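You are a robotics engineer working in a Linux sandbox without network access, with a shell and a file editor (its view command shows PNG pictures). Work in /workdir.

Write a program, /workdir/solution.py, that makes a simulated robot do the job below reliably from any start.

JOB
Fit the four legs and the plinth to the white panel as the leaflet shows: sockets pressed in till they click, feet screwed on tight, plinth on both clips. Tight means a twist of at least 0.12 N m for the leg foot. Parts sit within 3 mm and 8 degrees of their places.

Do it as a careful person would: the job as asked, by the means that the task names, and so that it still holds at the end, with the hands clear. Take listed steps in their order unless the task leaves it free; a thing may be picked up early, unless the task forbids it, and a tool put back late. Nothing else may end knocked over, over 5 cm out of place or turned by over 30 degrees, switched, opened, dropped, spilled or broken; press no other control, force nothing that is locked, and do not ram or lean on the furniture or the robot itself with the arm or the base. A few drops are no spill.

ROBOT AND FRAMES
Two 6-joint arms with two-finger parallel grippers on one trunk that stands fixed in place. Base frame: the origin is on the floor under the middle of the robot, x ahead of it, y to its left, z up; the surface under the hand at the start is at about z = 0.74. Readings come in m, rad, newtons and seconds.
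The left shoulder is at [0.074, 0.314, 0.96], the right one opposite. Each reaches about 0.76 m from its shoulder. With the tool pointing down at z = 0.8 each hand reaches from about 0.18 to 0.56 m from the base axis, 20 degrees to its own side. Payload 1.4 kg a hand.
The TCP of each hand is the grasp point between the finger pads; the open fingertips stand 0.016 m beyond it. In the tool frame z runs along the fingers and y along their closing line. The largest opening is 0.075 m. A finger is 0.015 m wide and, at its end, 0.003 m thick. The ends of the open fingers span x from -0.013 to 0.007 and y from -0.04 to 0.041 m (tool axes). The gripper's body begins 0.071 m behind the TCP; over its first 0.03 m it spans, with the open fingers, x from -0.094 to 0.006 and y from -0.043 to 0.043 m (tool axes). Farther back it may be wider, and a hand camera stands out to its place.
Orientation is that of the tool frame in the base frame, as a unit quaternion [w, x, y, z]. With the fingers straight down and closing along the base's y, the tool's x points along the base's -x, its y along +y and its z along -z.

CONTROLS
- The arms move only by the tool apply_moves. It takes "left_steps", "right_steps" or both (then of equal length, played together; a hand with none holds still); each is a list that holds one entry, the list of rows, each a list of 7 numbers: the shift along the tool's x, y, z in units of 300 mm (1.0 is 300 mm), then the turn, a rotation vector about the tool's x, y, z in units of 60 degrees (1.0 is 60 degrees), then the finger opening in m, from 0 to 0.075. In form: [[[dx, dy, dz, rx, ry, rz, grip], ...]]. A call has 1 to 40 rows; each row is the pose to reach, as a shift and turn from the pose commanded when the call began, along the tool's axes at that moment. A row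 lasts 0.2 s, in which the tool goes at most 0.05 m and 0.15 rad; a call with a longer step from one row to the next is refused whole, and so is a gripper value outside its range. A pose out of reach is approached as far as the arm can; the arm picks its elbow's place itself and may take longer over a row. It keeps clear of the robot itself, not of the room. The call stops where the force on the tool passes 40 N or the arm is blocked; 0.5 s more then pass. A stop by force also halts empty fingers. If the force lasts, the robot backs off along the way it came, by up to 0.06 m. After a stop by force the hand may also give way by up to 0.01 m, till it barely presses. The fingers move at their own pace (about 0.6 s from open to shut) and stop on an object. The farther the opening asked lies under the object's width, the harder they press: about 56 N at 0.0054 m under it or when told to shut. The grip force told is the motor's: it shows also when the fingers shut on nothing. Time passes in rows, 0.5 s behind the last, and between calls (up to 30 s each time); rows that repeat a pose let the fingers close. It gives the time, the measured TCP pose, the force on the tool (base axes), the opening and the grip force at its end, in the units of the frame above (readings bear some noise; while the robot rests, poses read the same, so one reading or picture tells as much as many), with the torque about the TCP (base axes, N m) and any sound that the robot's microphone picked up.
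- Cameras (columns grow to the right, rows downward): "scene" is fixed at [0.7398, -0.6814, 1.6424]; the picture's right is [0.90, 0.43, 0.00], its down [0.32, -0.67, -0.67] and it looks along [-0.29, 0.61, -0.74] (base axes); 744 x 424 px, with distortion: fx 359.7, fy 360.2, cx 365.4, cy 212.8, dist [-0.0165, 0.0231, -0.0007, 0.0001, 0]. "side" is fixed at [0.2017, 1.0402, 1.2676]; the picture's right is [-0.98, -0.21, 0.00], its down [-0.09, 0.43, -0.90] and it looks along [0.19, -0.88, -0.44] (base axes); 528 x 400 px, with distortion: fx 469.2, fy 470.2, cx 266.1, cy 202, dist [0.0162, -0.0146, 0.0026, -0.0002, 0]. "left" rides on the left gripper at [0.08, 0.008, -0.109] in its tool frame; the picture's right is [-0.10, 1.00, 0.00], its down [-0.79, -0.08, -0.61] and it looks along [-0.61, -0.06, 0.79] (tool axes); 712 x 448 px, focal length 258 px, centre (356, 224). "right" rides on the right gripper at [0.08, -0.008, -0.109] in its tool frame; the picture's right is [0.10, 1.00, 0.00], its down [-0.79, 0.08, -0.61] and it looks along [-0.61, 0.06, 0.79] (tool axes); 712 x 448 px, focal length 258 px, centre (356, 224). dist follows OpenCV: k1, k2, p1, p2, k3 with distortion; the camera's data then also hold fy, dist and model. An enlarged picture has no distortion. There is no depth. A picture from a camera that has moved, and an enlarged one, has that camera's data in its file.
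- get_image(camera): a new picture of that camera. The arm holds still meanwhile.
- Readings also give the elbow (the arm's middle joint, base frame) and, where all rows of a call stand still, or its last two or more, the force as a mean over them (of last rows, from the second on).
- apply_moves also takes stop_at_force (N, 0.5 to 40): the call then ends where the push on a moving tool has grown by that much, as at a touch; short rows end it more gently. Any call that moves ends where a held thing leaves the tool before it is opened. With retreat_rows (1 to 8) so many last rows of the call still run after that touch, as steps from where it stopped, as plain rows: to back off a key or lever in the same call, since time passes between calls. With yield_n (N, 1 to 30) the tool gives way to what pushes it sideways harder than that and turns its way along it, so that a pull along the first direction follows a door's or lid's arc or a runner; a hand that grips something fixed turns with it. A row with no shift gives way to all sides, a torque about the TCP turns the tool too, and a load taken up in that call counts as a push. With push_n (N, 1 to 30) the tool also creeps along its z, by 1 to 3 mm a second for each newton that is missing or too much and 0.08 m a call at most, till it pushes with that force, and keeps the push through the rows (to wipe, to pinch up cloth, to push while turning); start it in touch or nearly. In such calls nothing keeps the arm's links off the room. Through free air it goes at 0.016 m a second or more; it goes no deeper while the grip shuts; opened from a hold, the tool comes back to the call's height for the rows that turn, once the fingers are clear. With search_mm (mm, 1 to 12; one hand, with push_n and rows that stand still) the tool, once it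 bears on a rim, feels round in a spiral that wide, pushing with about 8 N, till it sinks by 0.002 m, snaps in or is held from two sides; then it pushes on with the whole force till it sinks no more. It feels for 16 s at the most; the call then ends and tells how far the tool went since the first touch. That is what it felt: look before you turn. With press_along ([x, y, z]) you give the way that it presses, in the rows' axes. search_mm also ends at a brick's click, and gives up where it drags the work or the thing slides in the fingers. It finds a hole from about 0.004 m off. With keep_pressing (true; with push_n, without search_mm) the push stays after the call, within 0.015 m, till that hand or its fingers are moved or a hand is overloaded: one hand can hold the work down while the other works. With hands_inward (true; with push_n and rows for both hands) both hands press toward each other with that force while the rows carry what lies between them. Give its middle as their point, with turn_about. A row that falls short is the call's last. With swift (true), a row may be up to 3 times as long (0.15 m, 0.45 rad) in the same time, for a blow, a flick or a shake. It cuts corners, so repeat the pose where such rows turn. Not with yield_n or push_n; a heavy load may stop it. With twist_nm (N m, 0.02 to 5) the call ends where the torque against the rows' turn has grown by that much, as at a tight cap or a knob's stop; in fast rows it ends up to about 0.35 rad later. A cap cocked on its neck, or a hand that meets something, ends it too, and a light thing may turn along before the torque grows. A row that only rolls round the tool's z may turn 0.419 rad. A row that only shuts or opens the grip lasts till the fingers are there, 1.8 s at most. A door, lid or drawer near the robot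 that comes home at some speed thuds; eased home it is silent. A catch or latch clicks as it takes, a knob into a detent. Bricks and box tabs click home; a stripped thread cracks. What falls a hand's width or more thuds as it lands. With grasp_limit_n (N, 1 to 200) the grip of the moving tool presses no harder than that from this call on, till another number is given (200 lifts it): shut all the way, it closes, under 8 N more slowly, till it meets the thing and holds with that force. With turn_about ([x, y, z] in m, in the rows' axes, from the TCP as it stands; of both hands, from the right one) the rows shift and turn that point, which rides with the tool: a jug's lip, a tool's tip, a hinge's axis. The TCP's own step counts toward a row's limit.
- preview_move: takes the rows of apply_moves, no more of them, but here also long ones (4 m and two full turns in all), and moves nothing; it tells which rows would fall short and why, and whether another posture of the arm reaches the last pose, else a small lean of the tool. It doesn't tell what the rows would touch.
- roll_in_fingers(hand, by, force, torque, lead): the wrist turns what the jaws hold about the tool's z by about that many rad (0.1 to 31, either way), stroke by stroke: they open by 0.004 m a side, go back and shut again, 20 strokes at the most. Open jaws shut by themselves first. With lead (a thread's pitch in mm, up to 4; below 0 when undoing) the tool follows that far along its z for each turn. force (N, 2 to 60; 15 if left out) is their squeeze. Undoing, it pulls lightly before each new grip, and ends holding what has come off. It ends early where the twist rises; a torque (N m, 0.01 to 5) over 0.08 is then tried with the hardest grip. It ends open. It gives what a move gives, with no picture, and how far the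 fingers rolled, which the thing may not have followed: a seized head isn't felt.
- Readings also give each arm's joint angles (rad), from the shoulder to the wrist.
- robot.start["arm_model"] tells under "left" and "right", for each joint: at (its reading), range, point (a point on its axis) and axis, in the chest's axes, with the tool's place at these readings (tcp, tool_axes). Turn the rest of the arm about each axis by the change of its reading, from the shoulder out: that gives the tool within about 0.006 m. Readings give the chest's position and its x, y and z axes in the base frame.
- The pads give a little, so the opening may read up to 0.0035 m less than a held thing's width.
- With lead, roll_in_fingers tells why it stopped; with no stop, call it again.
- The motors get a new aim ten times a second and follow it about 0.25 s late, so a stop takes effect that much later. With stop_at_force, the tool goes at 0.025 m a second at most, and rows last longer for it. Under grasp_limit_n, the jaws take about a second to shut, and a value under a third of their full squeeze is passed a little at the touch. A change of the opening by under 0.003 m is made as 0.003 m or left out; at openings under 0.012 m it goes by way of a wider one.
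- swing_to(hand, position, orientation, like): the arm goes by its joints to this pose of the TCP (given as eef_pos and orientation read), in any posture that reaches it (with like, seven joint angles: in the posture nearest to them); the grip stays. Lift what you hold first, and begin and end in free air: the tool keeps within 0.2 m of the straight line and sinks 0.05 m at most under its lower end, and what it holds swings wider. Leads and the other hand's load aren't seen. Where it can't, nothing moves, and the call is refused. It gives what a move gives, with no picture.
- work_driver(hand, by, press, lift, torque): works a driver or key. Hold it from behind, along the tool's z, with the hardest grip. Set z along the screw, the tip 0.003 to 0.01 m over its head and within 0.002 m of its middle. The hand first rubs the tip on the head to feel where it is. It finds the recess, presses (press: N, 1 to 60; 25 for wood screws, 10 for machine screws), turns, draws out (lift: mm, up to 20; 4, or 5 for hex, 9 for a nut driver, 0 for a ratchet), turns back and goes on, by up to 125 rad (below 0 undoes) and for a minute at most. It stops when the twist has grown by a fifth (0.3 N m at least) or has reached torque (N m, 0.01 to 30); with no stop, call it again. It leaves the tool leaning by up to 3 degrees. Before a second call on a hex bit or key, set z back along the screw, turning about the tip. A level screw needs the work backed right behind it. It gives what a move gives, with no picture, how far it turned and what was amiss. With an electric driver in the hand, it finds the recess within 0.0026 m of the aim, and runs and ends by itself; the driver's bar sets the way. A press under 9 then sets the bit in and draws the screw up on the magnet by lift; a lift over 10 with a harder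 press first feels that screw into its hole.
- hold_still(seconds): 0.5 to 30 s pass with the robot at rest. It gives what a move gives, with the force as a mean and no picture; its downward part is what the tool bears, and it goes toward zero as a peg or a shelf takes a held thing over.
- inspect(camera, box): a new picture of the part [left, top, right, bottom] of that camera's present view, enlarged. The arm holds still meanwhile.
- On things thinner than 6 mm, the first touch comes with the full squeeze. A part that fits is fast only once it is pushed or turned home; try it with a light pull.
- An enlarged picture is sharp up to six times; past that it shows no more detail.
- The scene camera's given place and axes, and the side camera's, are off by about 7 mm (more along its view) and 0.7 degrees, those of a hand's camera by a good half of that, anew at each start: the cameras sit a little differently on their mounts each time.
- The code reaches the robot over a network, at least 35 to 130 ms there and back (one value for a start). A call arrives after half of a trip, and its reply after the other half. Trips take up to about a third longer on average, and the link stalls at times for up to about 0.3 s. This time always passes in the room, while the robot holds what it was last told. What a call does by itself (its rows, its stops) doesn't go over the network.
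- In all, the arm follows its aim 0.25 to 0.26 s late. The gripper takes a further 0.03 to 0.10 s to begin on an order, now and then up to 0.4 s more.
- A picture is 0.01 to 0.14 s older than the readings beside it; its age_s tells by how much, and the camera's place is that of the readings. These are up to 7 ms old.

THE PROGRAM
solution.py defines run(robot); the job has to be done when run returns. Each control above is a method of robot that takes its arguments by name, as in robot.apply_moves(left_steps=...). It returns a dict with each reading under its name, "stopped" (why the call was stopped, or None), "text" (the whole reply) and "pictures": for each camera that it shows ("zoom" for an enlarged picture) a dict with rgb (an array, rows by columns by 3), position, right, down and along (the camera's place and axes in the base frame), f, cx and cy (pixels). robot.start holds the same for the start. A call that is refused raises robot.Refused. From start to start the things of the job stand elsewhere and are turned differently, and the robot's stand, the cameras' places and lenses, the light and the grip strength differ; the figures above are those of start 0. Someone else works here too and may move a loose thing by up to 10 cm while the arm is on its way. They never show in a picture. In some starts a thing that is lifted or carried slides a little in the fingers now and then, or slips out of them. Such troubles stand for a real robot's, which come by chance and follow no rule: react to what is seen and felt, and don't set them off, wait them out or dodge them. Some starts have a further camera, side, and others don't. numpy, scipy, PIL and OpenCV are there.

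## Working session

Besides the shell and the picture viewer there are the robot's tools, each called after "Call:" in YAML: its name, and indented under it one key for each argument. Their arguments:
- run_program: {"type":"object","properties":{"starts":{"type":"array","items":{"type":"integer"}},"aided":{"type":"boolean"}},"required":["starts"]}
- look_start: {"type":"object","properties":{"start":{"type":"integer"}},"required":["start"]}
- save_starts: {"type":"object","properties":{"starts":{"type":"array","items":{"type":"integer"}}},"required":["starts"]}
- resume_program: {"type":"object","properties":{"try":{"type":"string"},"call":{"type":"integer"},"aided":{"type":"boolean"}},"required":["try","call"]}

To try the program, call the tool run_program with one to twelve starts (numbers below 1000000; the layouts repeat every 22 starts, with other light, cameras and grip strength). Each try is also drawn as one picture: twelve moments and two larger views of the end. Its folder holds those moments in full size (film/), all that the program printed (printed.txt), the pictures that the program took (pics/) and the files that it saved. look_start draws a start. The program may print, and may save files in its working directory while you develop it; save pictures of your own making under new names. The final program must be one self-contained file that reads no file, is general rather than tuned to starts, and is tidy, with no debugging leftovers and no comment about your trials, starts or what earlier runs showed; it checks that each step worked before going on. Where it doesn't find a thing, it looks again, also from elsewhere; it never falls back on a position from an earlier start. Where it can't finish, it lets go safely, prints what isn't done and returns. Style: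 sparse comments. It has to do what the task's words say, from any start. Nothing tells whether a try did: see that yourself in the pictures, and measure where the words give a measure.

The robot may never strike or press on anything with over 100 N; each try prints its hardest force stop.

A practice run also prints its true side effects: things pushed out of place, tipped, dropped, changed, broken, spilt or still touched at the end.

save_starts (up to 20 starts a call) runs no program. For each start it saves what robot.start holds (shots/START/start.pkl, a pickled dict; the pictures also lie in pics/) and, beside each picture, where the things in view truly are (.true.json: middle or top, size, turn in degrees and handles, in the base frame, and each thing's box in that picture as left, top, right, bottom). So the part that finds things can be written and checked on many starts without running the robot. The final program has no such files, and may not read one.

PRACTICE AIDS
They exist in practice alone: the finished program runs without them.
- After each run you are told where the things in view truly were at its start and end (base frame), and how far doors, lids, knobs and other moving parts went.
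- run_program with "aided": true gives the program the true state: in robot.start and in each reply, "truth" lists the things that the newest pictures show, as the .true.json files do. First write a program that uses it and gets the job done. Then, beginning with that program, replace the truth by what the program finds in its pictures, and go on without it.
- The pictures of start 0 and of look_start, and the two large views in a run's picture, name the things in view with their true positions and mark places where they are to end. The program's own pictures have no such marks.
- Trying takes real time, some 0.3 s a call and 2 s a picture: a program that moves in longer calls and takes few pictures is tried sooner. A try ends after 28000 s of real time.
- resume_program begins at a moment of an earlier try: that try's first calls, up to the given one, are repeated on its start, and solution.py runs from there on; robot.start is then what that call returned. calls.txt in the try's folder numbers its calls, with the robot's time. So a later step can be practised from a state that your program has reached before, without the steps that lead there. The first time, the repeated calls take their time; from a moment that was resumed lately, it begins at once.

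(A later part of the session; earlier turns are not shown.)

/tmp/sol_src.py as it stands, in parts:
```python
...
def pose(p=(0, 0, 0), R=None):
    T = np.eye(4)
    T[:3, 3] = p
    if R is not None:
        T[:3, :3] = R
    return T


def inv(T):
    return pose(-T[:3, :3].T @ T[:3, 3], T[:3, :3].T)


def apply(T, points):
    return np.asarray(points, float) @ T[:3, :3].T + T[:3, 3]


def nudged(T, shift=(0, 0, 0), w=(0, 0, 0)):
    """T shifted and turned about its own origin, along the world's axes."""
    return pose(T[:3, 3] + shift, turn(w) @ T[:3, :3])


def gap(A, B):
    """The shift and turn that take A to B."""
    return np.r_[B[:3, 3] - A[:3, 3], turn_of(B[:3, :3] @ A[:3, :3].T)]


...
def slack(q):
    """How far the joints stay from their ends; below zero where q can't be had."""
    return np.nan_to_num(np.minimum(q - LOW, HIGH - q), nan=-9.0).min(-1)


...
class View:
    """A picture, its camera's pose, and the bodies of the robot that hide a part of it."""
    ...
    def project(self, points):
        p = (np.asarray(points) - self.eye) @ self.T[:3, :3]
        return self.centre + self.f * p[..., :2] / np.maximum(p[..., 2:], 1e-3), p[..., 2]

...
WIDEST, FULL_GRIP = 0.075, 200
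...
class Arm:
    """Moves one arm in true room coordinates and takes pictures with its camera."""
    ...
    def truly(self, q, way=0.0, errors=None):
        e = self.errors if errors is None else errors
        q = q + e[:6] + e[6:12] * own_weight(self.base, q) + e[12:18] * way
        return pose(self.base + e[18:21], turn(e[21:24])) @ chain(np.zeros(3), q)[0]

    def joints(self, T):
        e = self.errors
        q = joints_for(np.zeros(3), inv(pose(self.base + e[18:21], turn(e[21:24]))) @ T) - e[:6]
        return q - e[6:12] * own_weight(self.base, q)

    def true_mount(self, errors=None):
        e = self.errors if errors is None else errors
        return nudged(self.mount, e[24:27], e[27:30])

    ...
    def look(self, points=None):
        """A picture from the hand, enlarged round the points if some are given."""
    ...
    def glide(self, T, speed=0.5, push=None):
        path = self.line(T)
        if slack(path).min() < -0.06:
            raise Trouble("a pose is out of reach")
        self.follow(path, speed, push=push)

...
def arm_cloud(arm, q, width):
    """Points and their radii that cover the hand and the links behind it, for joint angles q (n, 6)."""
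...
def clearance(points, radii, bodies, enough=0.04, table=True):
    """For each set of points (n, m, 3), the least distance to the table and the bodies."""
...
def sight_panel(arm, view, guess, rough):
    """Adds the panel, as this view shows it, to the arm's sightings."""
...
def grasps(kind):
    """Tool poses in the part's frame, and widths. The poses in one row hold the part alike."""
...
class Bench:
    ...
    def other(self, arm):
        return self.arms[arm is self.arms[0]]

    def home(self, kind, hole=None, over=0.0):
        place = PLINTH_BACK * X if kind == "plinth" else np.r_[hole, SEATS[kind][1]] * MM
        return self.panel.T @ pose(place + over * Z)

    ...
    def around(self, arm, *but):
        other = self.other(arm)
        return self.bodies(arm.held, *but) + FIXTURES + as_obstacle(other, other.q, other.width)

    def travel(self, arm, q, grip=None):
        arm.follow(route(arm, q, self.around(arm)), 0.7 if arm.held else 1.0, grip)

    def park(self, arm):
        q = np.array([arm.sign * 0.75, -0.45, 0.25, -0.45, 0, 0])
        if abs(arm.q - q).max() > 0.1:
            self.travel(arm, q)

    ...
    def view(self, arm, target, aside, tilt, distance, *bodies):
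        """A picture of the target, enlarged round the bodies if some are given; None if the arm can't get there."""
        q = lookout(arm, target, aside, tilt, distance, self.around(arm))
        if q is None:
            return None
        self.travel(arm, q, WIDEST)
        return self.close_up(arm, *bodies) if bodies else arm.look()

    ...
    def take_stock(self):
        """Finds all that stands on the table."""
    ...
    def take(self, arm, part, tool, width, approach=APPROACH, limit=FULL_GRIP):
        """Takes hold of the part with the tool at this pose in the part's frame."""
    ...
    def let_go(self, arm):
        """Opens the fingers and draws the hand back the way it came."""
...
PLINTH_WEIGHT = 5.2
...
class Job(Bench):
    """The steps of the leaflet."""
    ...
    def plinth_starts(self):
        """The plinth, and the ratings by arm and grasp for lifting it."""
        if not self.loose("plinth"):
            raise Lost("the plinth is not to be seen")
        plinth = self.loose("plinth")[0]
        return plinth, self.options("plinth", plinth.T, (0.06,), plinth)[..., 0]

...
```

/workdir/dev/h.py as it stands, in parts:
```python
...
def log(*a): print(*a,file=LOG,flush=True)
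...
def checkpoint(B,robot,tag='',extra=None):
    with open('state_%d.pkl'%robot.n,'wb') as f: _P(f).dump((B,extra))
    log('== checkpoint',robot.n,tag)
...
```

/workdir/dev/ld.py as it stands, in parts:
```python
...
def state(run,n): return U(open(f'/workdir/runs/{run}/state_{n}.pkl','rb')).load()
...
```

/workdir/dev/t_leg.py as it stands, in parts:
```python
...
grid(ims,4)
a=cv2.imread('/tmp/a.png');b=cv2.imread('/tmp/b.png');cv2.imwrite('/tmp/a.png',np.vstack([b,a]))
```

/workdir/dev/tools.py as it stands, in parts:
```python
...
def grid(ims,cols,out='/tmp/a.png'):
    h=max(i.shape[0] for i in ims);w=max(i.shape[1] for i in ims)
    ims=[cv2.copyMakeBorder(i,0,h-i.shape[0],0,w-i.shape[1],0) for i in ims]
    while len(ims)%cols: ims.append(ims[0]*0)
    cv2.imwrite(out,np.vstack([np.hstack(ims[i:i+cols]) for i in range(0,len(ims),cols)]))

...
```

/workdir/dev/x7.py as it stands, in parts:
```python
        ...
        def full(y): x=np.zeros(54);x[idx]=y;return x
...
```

```bash
cd /workdir; dev/L 052_start11 | sed -n '696,1100p' | grep 'plinth off\|stood\|!!!!!\|^panel' | cut -c1-150; sed -n '/^SHAPES/,/^}/p' dev/p2_shapes.py | head -50; cd dev; cat > /tmp/y1.py <<'E'
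exec(open('ld.py').read())
for run,n in (('052_start11',1192),):
    B=state(run,n)[0]
    for a in B.arms: print(a.side,a.q.round(3),(a.lag[1]*1e3).round(),(a.lag[-1]*1e3).round(),(a.errors*1e3).round())
E
python3 /tmp/y1.py; ls e*.py; cat e12.py | head -40
```

```text
plinth off [-0.311   3.7279  1.0834] [ 0.4018  0.3282 -0.1576]
  stood [-1.6  4.7  1.7]
plinth off [-0.2756  3.4445  0.8462] [ 0.411  -0.3425 -0.2257]
plinth off [0.0068 3.653  1.3793] [ 0.533   0.3035 -0.2704]
  stood [-1.3  5.9  2.4]
plinth off [0.4621 3.9521 1.4185] [ 0.5625 -0.3522 -0.3607]
plinth off [0.4904 3.9532 1.7128] [ 0.4516  0.4433 -0.4065]
  stood [-1.9  3.4  2.6]
plinth off [-0.6575  2.5505  1.3538] [ 0.5254 -0.3482 -0.3868]
!!!!! the plinth doesn't stand in its place
panel 0.50 322 [ 0.3  0.3 -0.6 -1.  -1.6 -0.7]
plinth off [-0.4775  2.4204  0.9014] [ 0.3432 -0.3655 -0.4301]
  stood [-1.   4.3  1.9]
plinth off [-0.3677  3.4897  0.7247] [ 0.3618 -0.3236 -0.3093]
plinth off [-0.3655  3.6116  1.0238] [ 0.4048  0.1183 -0.3812]
  stood [-0.9  4.7  1.8]
plinth off [-0.1809  3.7713  1.2203] [ 0.4265 -0.3801 -0.4305]
plinth off [-0.0576  3.8717  1.6067] [ 0.4847  0.4552 -0.4839]
  stood [-1.4  4.4  2. ]
plinth off [-0.5634  3.1645  0.8782] [ 0.4261 -0.1796 -0.1416]
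!!!!! the plinth doesn't stand in its place
panel 0.49 314 [ 0.3 -0.2 -0.7 -1.3 -3.  -1. ]
panel 0.43 241 [-35.    5.9  -0.4   0.9   1.   -0.6]
panel 0.43 239 [-34.9   5.9  -0.4   1.3   2.4  -0.7]
panel 0.46 262 [-23.1   3.8  -0.4   1.7   1.3  -0.7]
!!!!! the panel is not to be seen
panel 0.55 350 [-0.4  0.  -0.9 -1.5 -3.   0.1]
plinth off [0.144  3.26   0.6545] [ 0.3079 -0.6977 -0.3501]
  stood [-1.4  5.6  1.8]
plinth off [0.0691 4.2193 0.9604] [ 0.4222 -0.3832 -0.3759]
plinth off [0.1129 4.3498 1.555 ] [ 0.4597  0.4692 -0.4657]
  stood [-1.5  3.9  1.9]
plinth off [-0.2402  3.0521  1.1746] [ 0.4913 -0.3465 -0.3821]
plinth off [0.0219 3.0447 1.14  ] [ 0.3923  0.1907 -0.6143]
  stood [-0.9  4.4  1.9]
plinth off [0.0697 2.7807 1.4469] [ 0.5722 -0.375  -0.4834]
!!!!! the plinth doesn't stand in its place
panel 0.50 312 [ 0.3  0.1 -0.5 -1.  -3.5 -0.6]
panel 0.43 241 [-33.9   6.   -0.1   3.1   1.   -0.8]
panel 0.47 268 [-22.    4.   -0.1   3.9  -0.   -0.7]
panel 0.47 268 [-22.    4.   -0.1   3.9  -0.   -0.7]
!!!!! the panel is not to be seen
panel 0.52 331 [ 0.2  0.1 -0.9 -1.7 -2.2  0.2]
plinth off [1.6629 2.7754 1.1429] [ 0.4251 -0.9109 -0.8491]
  stood [-2.4  4.1  1.5]
plinth off [-0.1737  3.0278  0.7597] [ 0.3544 -0.3968 -0.2755]
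plinth off [-0.0113  3.4671  1.5437] [ 0.501   0.069  -0.4777]
  stood [-2.1  3.7  1.9]
plinth off [0.3825 3.13   0.6104] [ 0.1429 -0.3569 -0.5277]
plinth off [0.5781 3.4561 1.7205] [ 0.5144  0.3083 -0.4225]
  stood [-2.2  3.6  1.9]
plinth off [0.098  3.3982 1.6117] [ 0.564  -0.431  -0.5314]
!!!!! the plinth doesn't stand in its place
SHAPES = {
    "panel": [box((-135, 135), (-150, 150), (-18, 0), WHITE, WOOD * 0.9),
              box((123, 133), (-148, 148), (0, 0.02), BLUE)] + [Round(0, 0.02, 7.7, HOLE, at=at) for at in HOLES],
    "socket": [Round(0, PEG, 7, BLACK), Round(PEG, SOCKET_FLOOR, 27.9, BLACK),
               Round(SOCKET_FLOOR, SOCKET_TOP, 21.45, BLACK, 18.4)],
    "tube": [Round(0, 84, 16.9, BLACK * 0.58, shade=0.95), Round(84, 124, 16.9, BLACK * 0.58, 11.65, shade=0.95),
             Round(124, TUBE_TOP, 15.9, BLACK, 11.65)],
    "clip": [Round(0, CLIP_TOP, 21, IVORY, 18.5), box((20, 31.5), (-4, 4), (0, CLIP_TOP), IVORY),
             Block([(x, s * y, z) for x in (31.5, 34.5) for s in (1, -1)
                    for y, z in ((5, 0), (10, 5), (10, 11), (5, 16))], IVORY)],
    "foot": [Round(0.7, 28, 10.1, BLACK), Round(28, 31.3, 15, BLACK), Round(31.3, 42.3, 25.9, GREY * 0.58, shade=0.95),
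             Round(42.3, FOOT_TOP, 24.5, GREY)],
    "plinth": [box((0, 16), (-150, 150), (0, PLINTH_TOP), GREEN)] + [
        box(x, (c + s * y0, c + s * y1), (SLOT_HEIGHT - h, SLOT_HEIGHT + h))
        for c in (100, -100) for s in (1, -1)
        for x, y0, y1, h in (((-7.8, -5.2), 5.6, 14.2, 17.7), ((-5.2, 0), 11.5, 14.2, 17.7),
                             ((-1.3, 0), 14.2, 25.8, 9.8))],
    "block": [box((-77, 77), (-77, 77), (0, 18), WOOD)],
    "high block": [box((-77, 77), (-77, 77), (0, 24), WOOD)],
    "rest": [box((-31, 47), (-62, 62), (-8, 28), WOOD)],
    "leaflet": [Block([(x, y, z) for y in (-215, 215) for x, z in ((0, 0), (164, 265), (200, 0))], WHITE, WHITE * 0.7)],
    "link": [Round(-40, 40, 42, BLACK)],
}
left [-0.554  0.151 -0.122 -0.655  0.098  0.058] [-4. 24.  2.  8.  9.  9.] [ -7.  -3. -26.  -5.  -6.  -6.] [ -1.   9.  11.  13. -35.  49.   0.   0.   1.  -3.   2.  -0.  -2.   0.  -0.  -0.  -0.  -0.  -0.   0.   1.   2. -16.  -0.   4.  -1.  -5.   4.  -2.  -1.]
right [ 0.49   0.923 -0.815 -0.671  0.553  0.731] [-15.  21.   3.   7.  -3.  13.] [-13. -10. -21. -11. -20.   1.] [-19.   9.  15.  57.   6.  58.  -0.   0.   1.  -3.   8.   0.  -2.  -0.   0.  -0.  -1.  -1.   1.   3.  -0.  -4. -18.  -0.  -3.  -1.  -0.  -2.  -2.  -2.]
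e1.py
e10.py
e11.py
e12.py
e2.py
e3.py
e4.py
e5.py
e6.py
e7.py
e8.py
e9.py
import os
def run2(robot):
    if not os.getcwd().endswith('start3'): return work(Job(robot))
    B=Job(robot);B.take_stock();checkpoint(B,robot,'first')
    for hole,heads in ((HOLES[1],(0,15,-15)),(HOLES[3],(90,105,75))):
        tube=min(B.loose('tube'),key=lambda p:norm(p.middle-[0.45,0.35,0.8]))
        arm=B.arms[0];B.park(B.other(arm))
        start=B.options('tube',B.grounded(tube),(0.035,),tube)[0]
        k,h=np.unravel_index(start.argmax(),start.shape)
        B.take(arm,tube,grasps('tube')[0][k,h],0.034)
        arm.glide(nudged(arm.T,0.035*Z),0.2);B.check_hold(arm)
        base=apply(B.panel.T,[-0.06,0.02,0.010] if heads[0]==0 else [-0.02,-0.02,0.01])
        poses=[pose(base,turn(Z*a*DEG)@turn(Y*22*DEG)) for a in heads]
        T=B.turned(arm,poses,(0.035,))
        B.travel(arm,arm.joints(nudged(T,0.035*Z)@inv(arm.hold)));arm.glide(T@inv(arm.hold),0.2)
        arm.held=None;arm.work_fingers(0.075);robot.hold_still(seconds=2);B.things.remove(tube)
        arm.glide(nudged(arm.T,0.08*Z),0.3);B.park(arm)
        B.take_stock();checkpoint(B,robot,'stock')
        B.fit_socket(hole)
        loose=B.loose
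        t=[p for p in B.loose('tube') if lean(p.T)>0.8];log([(p.T[:3,3],p.T[:3,2]) for p in t])
        B.loose=lambda kind: t if kind=='tube' and t else loose(kind)
        B.fit_tube(hole)
        del B.loose
        checkpoint(B,robot,'tube')
```

```bash
cd /workdir; dev/L 052_start7 | sed -n '/##### fit_plinth/,$p' | grep -v '^  \[v\|anchor' | cut -c1-170
```

```text
##### fit_plinth None t1725 t1717
draw 0.98 -> 2.69 ('right', (-95, -100), array([-0.05,  0.02,  0.  ]), array([-0.0361,  0.0065,  0.    ,  0.    ,  0.    , -0.1459]))
sight leg 0.71 127 [-5.7 -1.9  0.5 -3.5  3.5  0. ]
grasp miss [-1.7 -1.  -2.4 -2.7  0.2 -4.9] open 0.066
  width 0.0333 0.034
  drawn 1.5 [-39.4351  20.3668   0.2253] [ 5.  -0.3 -0.7]
  drawn 2.2 [-40.1193  20.6806  -0.4389] [ 1.3 -3.4  2.9]
  drawn 2.9000000000000004 [-40.3312  20.9174  -0.5177] [ 0.  -1.7  3.7]
  drawn 3.6000000000000005 [-49.6928  22.135   -0.6167] [-2.2 -1.6  1.5]
route 0.0030 0.0113 10
panel 0.98 447 [-1.1 -2.9  0.   0.8 -0.1 -0.1]
draw 2.85 -> 3.25 None
measure clip 0.73 163 [ -0.1   0.2  -1.    1.    7.1 -30.4]
clip off -1.0884293684118516
measure clip 0.80 198 [ -0.1  -0.8  -0.9   2.1   6.6 -14.3]
clip off -0.8453712429976105
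== checkpoint 1046 drawn
plinth grasp right 2 2.756408523618287 2.4934079869857717
relook plinth 0.99 86 [  1.7  -0.1   0.4  -1.3 -10.    3.3]
grasp miss [-3.1  0.4 -1.   2.6  6.2  0.1] open 0.048
  width 0.0159 0.016
weigh 4.27 [-0.4  5.1 -9.3 15.2 -3.1  5.1] [ 1. -1. -1.  1. -1. -1.] [ -0.   -4.7  -4.5 -11.6   2.6  -0.7]
weigh 3.88 [  0.    4.5 -18.1  10.8  -3.8  -3.7] [ 1. -1. -1.  1. -1.  1.] [ -0.   -4.7  -4.4 -11.1   2.6  -0.7]
carry 0.010784695375298364
weigh 5.19 [ -1.9 -39.3  13.5 -11.  -18.1 -13. ] [ 1.  1. -1.  1.  1.  1.] [ 0.  -6.6 -4.1 -7.6  5.5 -0.5]
hang [ 2.9  2.5  3.3  3.4 -7.1  1.2]
weigh 5.91 [ -1.5 -35.5  27.9 -10.8 -18.4 -13.8] [ 1.  1. -1.  1.  1.  1.] [ 0.  -6.7 -4.2 -8.3  5.4 -0.4]
hang [  5.3   4.1   2.9   7.7 -15.1   1.7]
weigh 5.96 [ -2.  -32.1  17.2   5.  -17.5 -14.2] [ 1.  1.  1. -1.  1.  1.] [ 0.  -6.7 -4.2 -8.7  5.4 -0.3]
hang [ 2.4  2.5  2.   3.4 -7.1  1.2]
weigh 6.42 [ -2.1 -31.4  14.7  -1.9 -17.8 -13.4] [1. 1. 1. 1. 1. 1.] [ 0.  -6.7 -4.2 -8.3  5.4 -0.4]
measure plinth 0.78 725 [-1.4 -2.2 -5.6 -6.   0.8  0.9]
plinth off [18.9562  0.4636 30.4061] [-0.0936 -0.3784  0.1211]
== checkpoint 1069 hover
hang [  6.4   6.    3.2  13.8 -17.    0.2]
weigh 4.89 [ -1.5  -3.7  13.   13.6 -20.3   2.4] [ 1. -1.  1. -1.  1. -1.] [ 0.  -6.6 -4.3 -9.   5.4 -0.4]
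hang [-0.8  0.6 -2.4  0.6  0.9  4.1]
  trimmed [ 0.9  1.8 31.5] [0.1177 0.4135 0.4291]
  lowered [-2.2 -1.9 18.2] [ 6.   2.9 -1.3]
  borne [-3.1 -3.6  6.7] [ 1.6  0.4 -2.1]
measure plinth 0.77 603 [ 1.6  0.5  2.5  6.8 -1.9 -2.1]
plinth off [-1.6851 -2.8268  9.2615] [-1.051   1.7156  0.1981]
  stand [1.  1.9 0.6] [-0. -0. -2.]
  stand [0.8 1.6 0.3] [-0.2566 -0.3409 -2.    ]
  stand [ 0.6  1.4 -0. ] [-0.4541 -0.6308 -2.    ]
  stand [0.7 1.4 0.1] [-0.6114 -0.8992 -2.    ]
  stand [ 1.7  0.6 -0.4] [-0.7877 -1.1488 -2.    ]
  stand [-0.1  1.6 -0.1] [-1.1478 -1.2189 -2.    ]
  stand [ 1.4 -0.7 -0.6] [-1.1694 -1.5424 -2.    ]
  stand [-0.9  1.2 -0.4] [-1.4287 -1.3653 -2.    ]
  stood [ 0.2  1.9 -0.1]
measure plinth 0.78 679 [ 0.7  1.   1.9  5.5 -6.7 -1.5]
plinth off [0.7128 2.9962 1.797 ] [ 0.6039 -0.3406 -0.0314]
plinth grasp right 2 2.4934079869857717 2.4934079869857717
relook plinth 0.94 90 [-0.3  0.1 -1.4 -5.1 16.1  1.9]
grasp miss [-0.5  0.1 -0.7  1.4  0.1  5.3] open 0.048
  width 0.0159 0.016
measure plinth 0.73 583 [ 0.9 -0.1  2.2  8.5 -6.  -1.5]
plinth off [0.7435 3.1612 2.1963] [ 0.6138  0.3513 -0.0169]
  stand [1.1 3.9 2.7] [-0. -0. -2.]
  stand [2.4 1.7 2.1] [-0.3326 -0.6    -2.    ]
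  stand [-0.1  3.2  2.1] [-0.8688 -0.8609 -2.    ]
  stand [ 1.5 -0.   1.6] [-0.9471 -1.4609 -2.    ]
  stand [-1.2  1.8  2.1] [-1.248  -1.4051 -2.    ]
  stand [ 0.9 -0.5  1.6] [-1.0643 -1.8052 -2.    ]
  stand [-0.9  1.4  1.8] [-1.2257 -1.6749 -2.    ]
  stand [ 1.2 -1.1  2.2] [-1.0849 -1.9835 -2.    ]
  stood [ 0.4 -0.2  2. ]
measure plinth 0.79 655 [-0.5  2.3 -0.1  5.4 -8.7  1.2]
plinth off [-0.3635  1.9772  1.8301] [ 0.6365 -0.2428  0.1033]
== checkpoint 1149 fit_plinth
```

```bash
cd /workdir; sed -n '/^def sight_panel/,/^def /p;/^def spot_panel/,/^def /p' dev/p6_find.py; cat dev/p3_vision.py | sed -n '/^def refine/,$p'; cat dev/build.py
```

```text
def spot_panel(view):
    """The panel's rough pose: a white rectangle with a blue stripe."""
    grid = table_grid(0.005) + Z * PANEL_TOP
    rgb, ok = view.from_above(view.rgb, grid).astype(float), view.from_above(view.uncovered(), grid) > 0
    white = (rgb.min(2) > 0.72 * np.percentile(rgb.min(2)[ok], 98)) & ok
    blue = (rgb[..., 2] > 1.25 * rgb[..., 0] + 5) & ok

    def shapes(x, y):
        out = np.maximum(abs(x) - 0.135, abs(y) - 0.15)
        return np.where(out < 0, 1, -1 * (out < 0.04)), 20 * ((abs(x - 0.128) < 0.006) & (abs(y) < 0.15))

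    layers = np.where(white, 1.0, -0.5) * ok, cv2.GaussianBlur(blue * 1.0, (0, 0), 3)
    score, yaw = best_match(grid, layers, shapes, 0.24, np.arange(-30, 31, 3) * DEG)
    at = np.unravel_index(score.argmax(), score.shape)
    return pose(grid[at], turn(Z * yaw[at]))


def sight_panel(arm, view, guess, rough):
def sight_panel(arm, view, guess, rough):
    """Adds the panel, as this view shows it, to the arm's sightings."""
    seen = Body("panel", guess)
    reaches = ((30, 25, 18, 12) if rough else ()) + (12, 8, 5, 3, 2, 1.5)
    found, count, information = refine(seen, [view], [25, 25, 25, 5, 5, 5], reaches=reaches, step=7 * MM)
    if found < 0.55 or count < 45:
        return False
    lever = np.eye(6)
    lever[:3, 3:] = np.cross(seen.T[:3, 3] - view.eye, np.eye(3))
    spread = np.linalg.inv(information + np.eye(6)) + lever @ np.diag(np.repeat([4e-4, 8e-4], 3) ** 2) @ lever.T
    arm.sightings.append((view.q, view.way, inv(view.T) @ seen.T, np.linalg.cholesky(np.linalg.inv(spread)).T))
    return True


BARE, DARK, LEAFY = 1, 2, 3


def tones(view):
def refine(body, views, doubt, others=(), reaches=(6, 3, 1.5, 1), play=0.01, step=2.5 * MM, vague=False):
    """Fits the body's pose to its edges in the views, each of which may be off by about play (mm).

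    doubt is the spread of the pose that the body has now (mm and degrees, world axes) or its 6 x 6 information.
    Returns the share of the expected edges that were found in place, their number and the fit's information.
    """
    prior, views, n = body.T.copy(), [copy.copy(view) for view in views], 2 * len(views)
    if np.ndim(doubt) == 1:
        doubt = np.diag((np.array(doubt) * np.repeat([MM, DEG], 3)) ** -2.0)
    doubt = block_diag(doubt, np.eye(n) / (play * MM) ** 2)
    found, count, information, slid = 0.0, 0, np.zeros((6, 6)), np.zeros(n)
    sizes = [view.f / norm(body.middle - view.eye) for view in views]
    for reach in reaches:
        rows = []
        for k, view in enumerate(views):
            points, pixels, normals, change = expected_edges(body, view, others, step, reach > 4, vague)
            if len(points):
                p = (points - view.eye) @ view.T[:3, :3]
                scale = view.f / p[:, 2]
                miss, merit = find_edges(view, pixels, normals, change, max(2.0, reach * MM * np.median(scale)))
                across = np.c_[normals, -(normals * p[:, :2]).sum(1) / p[:, 2]] * scale[:, None] @ view.T[:3, :3].T
                J = np.c_[across, np.cross(points - body.T[:3, 3], across), normals * sizes[k] @ np.eye(2, n, 2 * k)]
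                rows.append((J, miss, merit > 0.1, scale, (norm(change) > 0.8) | ~change.any(1)))
        if not rows:
            continue
        J, miss, plain, scale, strong = (np.concatenate(v) for v in zip(*rows))
        noise = 0.3 + 0.12 * MM * scale
        d, pull = np.zeros(6 + n), doubt @ np.r_[gap(body.T, prior), -slid]
        for soft in (1.0, 0.7, 0.45, 0.3, 0.2, 0.2):
            width = np.maximum(noise * 1.5, soft * reach * MM * scale)
            weight = plain / (1 + ((miss - J @ d) / width) ** 2) ** 2 / (noise + width / 3) ** 2 / 4
            information = J.T @ (J * weight[:, None])
            d = np.linalg.solve(information + doubt, J.T @ (weight * miss) + pull)
        body.T, slid = nudged(body.T, d[:3], d[3:6]), slid + d[6:]
        for view, size, shift in zip(views, sizes, d[6:].reshape(-1, 2)):
            view.centre = view.centre + size * shift
        agree = plain & (abs(miss - J @ d) < 2.2 * noise)
        count, weight = int(agree.sum()), np.where(strong, 1, 0.15)
        found = agree @ weight / weight.sum()
    return found, count, information[:6, :6]


def hinged(body, frame, spreads):
    """Information on the body's pose from spreads (mm, degrees) along and about a frame's axes."""
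    lever = block_diag(frame[:3, :3].T, frame[:3, :3].T)
    lever[:3, 3:] = frame[:3, :3].T @ np.cross(frame[:3, 3] - body.T[:3, 3], np.eye(3))
    return lever.T @ np.diag((np.array(spreads) * np.repeat([MM, DEG], 3)) ** -2.0) @ lever
"""python3 dev/build.py [experiment.py]: concatenates the parts into solution.py"""
import glob,sys
parts=sorted(glob.glob('/workdir/dev/p[0-9]*.py'))
src=''.join(open(f).read() for f in parts)
for extra in sys.argv[1:]: src+='\n\n'+open('/workdir/dev/'+extra).read()
compile(src,'solution.py','exec')
open('/workdir/solution.py','w').write(src);print(len(src.splitlines()),'lines')
```

```bash
cd /workdir; cat > dev/e13.py <<'E'
REC=[]
_cmd=Arm.command
def command(self,aims,grip=None,**o):
    q0,a0=self.q.copy(),None if self.aim is None else self.aim.copy()
    s=_cmd(self,aims,grip,**o)
    REC.append(dict(side=self.side,q0=q0,a0=a0,aims=np.array(aims),q=self.q.copy(),stop=s,held=self.held and self.held.kind,hold=self.hold.copy(),tag=TAG[0],force=self.force.copy()))
    return s
Arm.command=command
TAG=['']
def dump(B): pickle.dump((REC,[a.sightings for a in B.arms],B.panel.T,[a.errors for a in B.arms],[a.mount for a in B.arms]),open('rec.pkl','wb'))
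def run2(robot):
    B=Job(robot);B.take_stock();checkpoint(B,robot,'first');rng=np.random.default_rng(1)
    for arm in B.arms:
        B.park(B.other(arm));n=0;TAG[0]='random'
        while n<36:
            q=rng.uniform([-1.1,-0.6,-1.16,-1.7,-0.8,-1.3],[1.1,1.5,0.9 if n%2 else -0.6,-0.2,0.8,1.3])
            T=arm.truly(q)
            if T[2,2]>-0.6 or not 0.9<T[2,3]<1.15: continue
            v=View(arm.lens,T@arm.true_mount());px=v.project(apply(B.panel.T,[[x,y,0] for x in(-.135,0,.135) for y in(-.15,0,.15)]))[0]
            inside=((px>10)&(px<v.size-10)).all(1)
            if inside.sum()<7 or ((apply(inv(v.T),B.panel.T[:3,3]))[2]<0.15) or px[4,1]>260: continue
            if clearance(*arm_cloud(arm,q[None],0.075),B.around(arm))[0]<0.035: continue
            try: B.travel(arm,q,WIDEST)
            except Trouble as t: log(t);continue
            n+=1;view=arm.look();ok=sight_panel(arm,view,B.panel.T,True)
            log(arm.side,n,ok,arm.q.round(2),(gap(B.panel.T,view.T@arm.sightings[-1][2])*1e3).round(0) if ok else '')
            TAG[0]='small'
            for k in range(2): arm.glide(nudged(arm.T,rng.normal(size=3)*[.004,.004,.003]+[-.003,0,0.002]),0.2) if slack(arm.q)>0.1 else 0
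            TAG[0]='random'
        dump(B)
    TAG[0]='plinth'
    plinth,start=B.plinth_starts();side,k=np.unravel_index((start-0.3*abs(np.arange(start.shape[1])%7-3)).argmax(),start.shape)
    arm,(tools,widths)=B.arms[side],grasps('plinth');B.park(B.other(arm));B.take(arm,plinth,tools[k,0],widths[k]);arm.load=PLINTH_WEIGHT
    T=arm.T;arm.glide(nudged(T,0.07*Z),0.15)
    for back in (0.03,0.04,0.05,0.06,0.07,0.08):
        hover=B.home('plinth')@pose([-back,0,0.05])
        if arm.joints(hover@inv(arm.hold))[2]>-0.8: break
    arm.glide(hover@inv(arm.hold),0.3);checkpoint(B,robot,'hover');log(arm.q)
    TAG[0]='loop';a=arm.aim.copy()
    for sg,m in ((1,14),(-1,28),(1,28),(-1,14)):
        for i in range(m):
            a=a+sg*np.array([.0015,.003,-.003,.003,.003,.003]);arm.command([a])
    dump(B)
    TAG[0]='loop2';a=arm.aim.copy()
    for sg,m in ((1,5),(-1,10),(1,10),(-1,5)):
        for i in range(m):
            b=a+sg*np.array([.005,.012,-.012,.012,.012,.012]);arm.command(np.linspace(a,b,4)[1:]);a=b
    TAG[0]='hang'
    for i in range(12): arm.glide(nudged(hover,rng.normal(size=3)*0.008)@inv(arm.hold),0.15)
    dump(B)
    arm.glide(nudged(T,0.07*Z),0.3);arm.glide(T,0.15);B.let_go(arm)
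E
python3 dev/build.py h.py e13.py
```

```text
2480 lines
```

Call:
run_program:
  starts: [5,7,11]

```text
start 5: the program ran to its end; ended at 427 s after 301 calls; force stops 0; side effects: none; picture: runs/053_start5/film.png
truly, at the start (base frame, m): leg tube middle [0.466, 0.488, 0.803], turned 155.0 degrees; leg tube middle [0.381, 0.408, 0.803], turned 88.0 degrees; leg tube middle [0.603, 0.474, 0.803], turned -64.0 degrees; leg tube middle [0.693, 0.376, 0.803], turned 137.0 degrees; plinth clip middle [0.63, 0.273, 0.748], turned 175.0 degrees; plinth clip middle [0.589, 0.198, 0.748], turned -83.0 degrees; plinth board middle [0.569, -0.392, 0.82], turned 177.0 degrees; leg socket middle [0.309, 0.26, 0.76], turned -55.0 degrees; leg socket middle [0.362, 0.535, 0.76], turned 48.0 degrees; leg socket middle [0.501, 0.316, 0.767], turned -98.0 degrees; leg socket middle [0.489, 0.229, 0.767], turned -98.0 degrees; leg foot middle [0.318, -0.242, 0.762], turned 106.0 degrees; leg foot middle [0.337, -0.335, 0.762], turned 110.0 degrees; leg foot middle [0.673, -0.22, 0.762], turned -31.0 degrees; leg foot middle [0.519, -0.309, 0.768], turned -89.0 degrees; end unit floor middle [0.46, 0.0, 0.749], turned -90.0 degrees
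truly, at the end (base frame, m): leg tube middle [0.466, 0.488, 0.803], turned 155.0 degrees; leg tube middle [0.381, 0.408, 0.803], turned 88.0 degrees; leg tube middle [0.603, 0.474, 0.803], turned -64.0 degrees; leg tube middle [0.693, 0.376, 0.803], turned 137.0 degrees; plinth clip middle [0.63, 0.273, 0.748], turned 175.0 degrees; plinth clip middle [0.589, 0.198, 0.748], turned -83.0 degrees; plinth board middle [0.569, -0.392, 0.82], turned 177.0 degrees; leg socket middle [0.309, 0.26, 0.76], turned -55.0 degrees; leg socket middle [0.362, 0.535, 0.76], turned 48.0 degrees; leg socket middle [0.501, 0.316, 0.767], turned -98.0 degrees; leg socket middle [0.489, 0.229, 0.767], turned -98.0 degrees; leg foot middle [0.318, -0.242, 0.762], turned 106.0 degrees; leg foot middle [0.337, -0.335, 0.762], turned 110.0 degrees; leg foot middle [0.673, -0.22, 0.762], turned -31.0 degrees; leg foot middle [0.519, -0.309, 0.768], turned -89.0 degrees; plinth rest middle [0.569, -0.396, 0.757], turned -93.0 degrees
push=push)
    ~~~~~~~~~~~^^^^^^^^^^^^^^^^^^^^^^^^
  File "solution.py", line 709, in follow
    raise Trouble(f"the {self.side} arm was stopped: {stopped}")
<run_path>.Trouble: the right arm was stopped: stopped in row 2 (right hand): the arm was blocked; the commanded pose is now the measured one

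start 7: the program ran to its end; ended at 679 s after 506 calls; force stops 0; side effects: lg foot1 on the floor; picture: runs/053_start7/film.png
truly, at the start (base frame, m): leg tube middle [0.523, 0.49, 0.803], turned 117.0 degrees; leg tube middle [0.282, 0.463, 0.803], turned 171.0 degrees; leg tube middle [0.48, 0.258, 0.803], turned -69.0 degrees; leg tube middle [0.425, 0.568, 0.803], turned 99.0 degrees; plinth clip middle [0.358, 0.481, 0.748], turned 58.0 degrees; plinth clip middle [0.546, 0.256, 0.748], turned 9.0 degrees; plinth board middle [0.441, -0.384, 0.82], turned 178.0 degrees; leg socket middle [0.523, 0.374, 0.76], turned -136.0 degrees; leg socket middle [0.225, 0.318, 0.76], turned 91.0 degrees; leg socket middle [0.406, 0.385, 0.767], turned -94.0 degrees; leg socket middle [0.401, 0.297, 0.767], turned -94.0 degrees; leg foot middle [0.266, -0.171, 0.762], turned 172.0 degrees; leg foot middle [0.291, -0.272, 0.762], turned 35.0 degrees; leg foot middle [0.465, -0.184, 0.768], turned -91.0 degrees; leg foot middle [0.596, -0.102, 0.762], turned 14.0 degrees; plinth rest middle [0.441, -0.388, 0.757], turned -92.0 degrees
truly, at the end (base frame, m): leg tube middle [0.523, 0.49, 0.803], turned 117.0 degrees; leg tube middle [0.282, 0.463, 0.803], turned 171.0 degrees; leg tube middle [0.48, 0.258, 0.803], turned -69.0 degrees; leg tube middle [0.425, 0.568, 0.803], turned 99.0 degrees; plinth clip middle [0.358, 0.481, 0.748], turned 58.0 degrees; plinth clip middle [0.546, 0.256, 0.748], turned 9.0 degrees; plinth board middle [0.471, -0.315, 0.777], turned 177.0 degrees; leg socket middle [0.523, 0.374, 0.76], turned -136.0 degrees; leg socket middle [0.225, 0.318, 0.76], turned 91.0 degrees; leg socket middle [0.406, 0.385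, 0.767], turned -94.0 degrees; leg socket middle [0.401, 0.297, 0.767], turned -94.0 degrees; leg foot middle [0.266, -0.171, 0.762], turned 172.0 degrees; leg foot middle [0.257, -0.227, 0.759], turned -44.0 degrees; leg foot middle [0.465, -0.184, 0.768], turned -91.0 degrees; leg foot middle [0.596, -0.102, 0.762], turned 14.0 degrees; plinth rest middle [0.441, -0.388, 0.757], turned -92.0 degrees

start 11: the program ran to its end; ended at 621 s after 496 calls; force stops 0; side effects: lg foot3 on the floor; picture: runs/053_start11/film.png
truly, at the start (base frame, m): leg tube middle [0.321, 0.497, 0.803], turned 113.0 degrees; leg tube middle [0.426, 0.529, 0.803], turned 22.0 degrees; leg tube middle [0.496, 0.455, 0.803], turned -108.0 degrees; leg tube middle [0.5, 0.543, 0.803], turned 109.0 degrees; plinth clip middle [0.627, 0.538, 0.748], turned -78.0 degrees; plinth clip middle [0.602, 0.323, 0.748], turned -90.0 degrees; plinth board middle [0.496, -0.395, 0.82], turned -177.0 degrees; leg socket middle [0.309, 0.419, 0.76], turned -173.0 degrees; leg socket middle [0.31, 0.283, 0.761], turned -74.0 degrees; leg socket middle [0.628, 0.404, 0.76], turned 170.0 degrees; leg socket middle [0.518, 0.275, 0.76], turned -70.0 degrees; leg foot middle [0.682, -0.125, 0.762], turned 4.0 degrees; leg foot middle [0.337, -0.166, 0.762], turned 55.0 degrees; leg foot middle [0.52, -0.167, 0.768], turned -90.0 degrees; leg foot middle [0.335, -0.301, 0.762], turned -166.0 degrees; plinth rest middle [0.497, -0.399, 0.757], turned -87.0 degrees
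truly, at the end (base frame, m): leg tube middle [0.321, 0.497, 0.803], turned 113.0 degrees; leg tube middle [0.426, 0.529, 0.803], turned 22.0 degrees; leg tube middle [0.496, 0.455, 0.803], turned -108.0 degrees; leg tube middle [0.5, 0.543, 0.803], turned 109.0 degrees; plinth clip middle [0.627, 0.538, 0.748], turned -78.0 degrees; plinth clip middle [0.602, 0.323, 0.748], turned -90.0 degrees; plinth board middle [0.507, -0.329, 0.775], turned -177.0 degrees; leg socket middle [0.309, 0.419, 0.76], turned -173.0 degrees; leg socket middle [0.31, 0.283, 0.761], turned -74.0 degrees; leg socket middle [0.628, 0.404, 0.76], turned 170.0 degrees; leg socket middle [0.518, 0.275, 0.76], turned -70.0 degrees; leg foot middle [0.682, -0.125, 0.762], turned 4.0 degrees; leg foot middle [0.337, -0.166, 0.762], turned 55.0 degrees; leg foot middle [0.52, -0.167, 0.768], turned -90.0 degrees; leg foot middle [0.09, -0.18, 0.381], turned -150.0 degrees; plinth rest middle [0.497, -0.399, 0.757], turned -87.0 degrees
```

```bash
cd /workdir; ls runs | tail; for s in 5 7 11; do echo == $s; ls runs/053_start$s | tr '\n' ' '; dev/L 053_start$s | grep -v '^left\|^right' | tail -12 | cut -c1-200; done
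```

```text
049_start3
050_start3
051_start3
052_start11
052_start3
052_start5
052_start7
053_start11
053_start5
053_start7
== 5
calls.txt film film.png log.txt pics printed.txt rec.pkl solution.py state_75.pkl     try: run2(Logged(robot))
         ~~~~^^^^^^^^^^^^^^^
  File "solution.py", line 2457, in run2
    for k in range(2): arm.glide(nudged(arm.T,rng.normal(size=3)*[.004,.004,.003]+[-.003,0,0.002]),0.2) if slack(arm.q)>0.1 else 0
                       ~~~~~~~~~^^^^^^^^^^^^^^^^^^^^^^^^^^^^^^^^^^^^^^^^^^^^^^^^^^^^^^^^^^^^^^^^^^^^^^^
  File "solution.py", line 729, in glide
    self.follow(path, speed, push=push)
    ~~~~~~~~~~~^^^^^^^^^^^^^^^^^^^^^^^^
  File "solution.py", line 709, in follow
    raise Trouble(f"the {self.side} arm was stopped: {stopped}")
<run_path>.Trouble: the right arm was stopped: stopped in row 2 (right hand): the arm was blocked; the commanded pose is now the measured one

== 7
calls.txt film film.png log.txt pics printed.txt rec.pkl solution.py state_374.pkl state_76.pkl v001_relook.jpg v001_relook.pkl   #3 t1 swing_to {'hand': 'right'} 
  #5 t4 swing_to {'hand': 'left'} 
leaflet 0.8165272
stock [('tube', 0.89, [0.538, 0.49, 0.804], 0), ('tube', 0.77, [0.44, 0.568, 0.804], 0), ('tube', 0.91, [0.496, 0.259, 0.803], 0), ('tube', 0.78, [0.298, 0.463, 0.801], 0), ('foot', 0.87, [0.305, -0.2
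== checkpoint 76 first
relook plinth 0.96 130 [ -0.   -1.1   0.1 -11.2  -0.2   2.7]
  [v001]
grasp miss [-2.1  0.8 -2.4  5.8 11.7 -0.2] open 0.048
  width 0.0159 0.016
== checkpoint 374 hover
[ 0.5432  0.7737 -0.6087 -0.648   0.6154  0.8638]
== 11
calls.txt film film.png log.txt pics printed.txt rec.pkl solution.py state_364.pkl state_76.pkl v001_relook.jpg v001_relook.pkl   #3 t1 swing_to {'hand': 'right'} 
  #5 t4 swing_to {'hand': 'left'} 
leaflet 0.919064
stock [('tube', 0.83, [0.423, 0.523, 0.803], 1), ('tube', 0.81, [0.498, 0.537, 0.802], 1), ('tube', 0.86, [0.492, 0.448, 0.802], 1), ('tube', 0.72, [0.318, 0.492, 0.803], 1), ('socket', 0.8, [0.304, 0
== checkpoint 76 first
relook plinth 0.93 129 [-0.  -0.6 -0.  -1.8  0.2  1.7]
  [v001]
grasp miss [ 0.  -0.  -1.1  0.8  4.5 -1.2] open 0.048
  width 0.0157 0.016
== checkpoint 364 hover
[ 0.5324  0.8701 -0.7954 -0.5711  0.5986  0.858 ]
```

View /workdir/runs/053_start11/film.png

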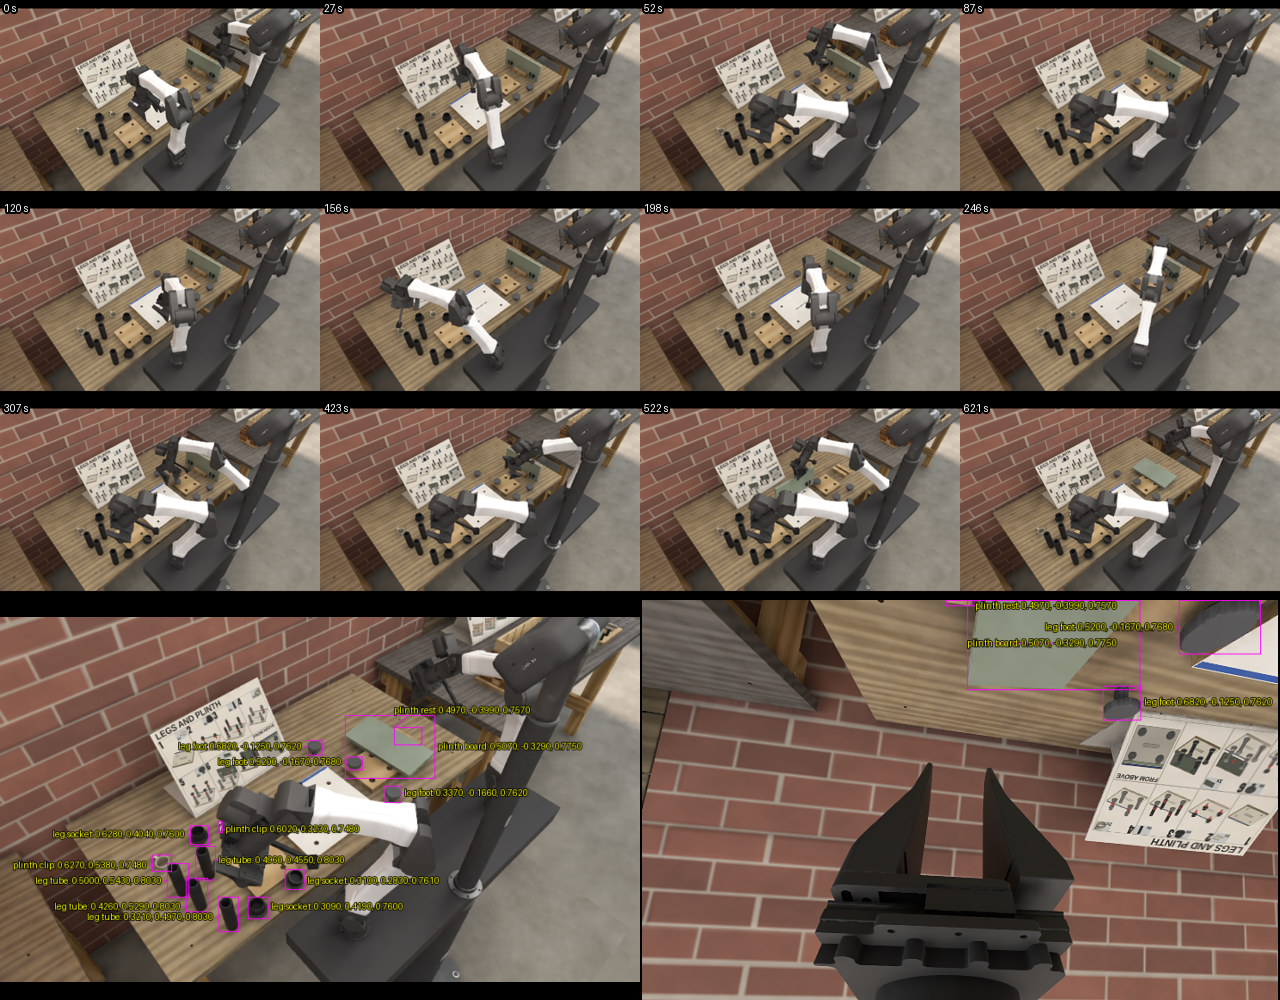

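```bash
cd /workdir/dev; cat > /tmp/y2.py <<'E'
exec(open('ld.py').read())
import matplotlib; matplotlib.use('Agg'); import matplotlib.pyplot as plt
fig,ax=plt.subplots(4,6,figsize=(20,11))
for r,s in enumerate((7,11)):
    REC=pickle.load(open(f'/workdir/runs/053_start{s}/rec.pkl','rb'))[0]
    for rr,tag in enumerate(('loop','loop2')):
        R=[x for x in REC if x['tag']==tag];a=np.array([x['aims'][-1] for x in R]);q=np.array([x['q'] for x in R])
        for k in range(6): ax[2*r+rr,k].plot((a[:,k]-a[0,k])*1e3,(q[:,k]-a[0,k])*1e3,'.-');ax[2*r+rr,k].grid()
plt.tight_layout();plt.savefig('/tmp/a.png',dpi=70)
E
python3 /tmp/y2.py 2>&1 | tail -3
```

```text
    import matplotlib; matplotlib.use('Agg'); import matplotlib.pyplot as plt
    ^^^^^^^^^^^^^^^^^
ModuleNotFoundError: No module named 'matplotlib'
```

```bash
cd /workdir/dev; cat > plot.py <<'E'
def plots(cells,cols,size=(300,240),path='/tmp/a.png'):
    """cells: list of (title,[(x,y,colour,line)])"""
    ims=[]
    for title,series in cells:
        im=np.full((size[1],size[0],3),255,np.uint8)
        xs=np.concatenate([s[0] for s in series]);ys=np.concatenate([s[1] for s in series])
        if len(xs):
            x0,x1,y0,y1=xs.min(),xs.max()+1e-9,ys.min(),ys.max()+1e-9
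            P=lambda x,y:(int(35+(x-x0)/(x1-x0)*(size[0]-45)),int(size[1]-20-(y-y0)/(y1-y0)*(size[1]-40)))
            if y0<0<y1: cv2.line(im,P(x0,0),P(x1,0),(200,200,200))
            if x0<0<x1: cv2.line(im,P(0,y0),P(0,y1),(200,200,200))
            for x,y,c,line in series:
                pts=[P(a,b) for a,b in zip(x,y)]
                for p in pts: cv2.circle(im,p,2,c,-1)
                if line: cv2.polylines(im,[np.array(pts)],False,c)
            for t,p in (('%.3g'%y1,(0,22)),('%.3g'%y0,(0,size[1]-20)),('%.3g'%x0,(30,size[1]-4)),('%.3g'%x1,(size[0]-40,size[1]-4))): cv2.putText(im,t,p,0,0.4,(0,0,0))
        cv2.putText(im,title,(60,12),0,0.42,(0,0,0));cv2.rectangle(im,(0,0),(size[0]-1,size[1]-1),(150,150,150));ims.append(im)
    while len(ims)%cols: ims.append(np.full_like(ims[0],255))
    cv2.imwrite(path,np.vstack([np.hstack(ims[i:i+cols]) for i in range(0,len(ims),cols)]))
E
cat > /tmp/y2.py <<'E'
exec(open('ld.py').read());exec(open('plot.py').read())
cells=[]
for r,s in enumerate((7,11)):
    REC=pickle.load(open(f'/workdir/runs/053_start{s}/rec.pkl','rb'))[0]
    for rr,tag in enumerate(('loop','loop2')):
        R=[x for x in REC if x['tag']==tag];a=np.array([x['aims'][-1] for x in R]);q=np.array([x['q'] for x in R])
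        for k in range(6): cells.append((f'{s} {tag} q{k}',[((a[:,k]-a[0,k])*1e3,(q[:,k]-a[0,k])*1e3,(200,0,0),True)]))
plots(cells,6,(260,230))
E
python3 /tmp/y2.py 2>&1 | tail -3
```

```text
(no output)
```

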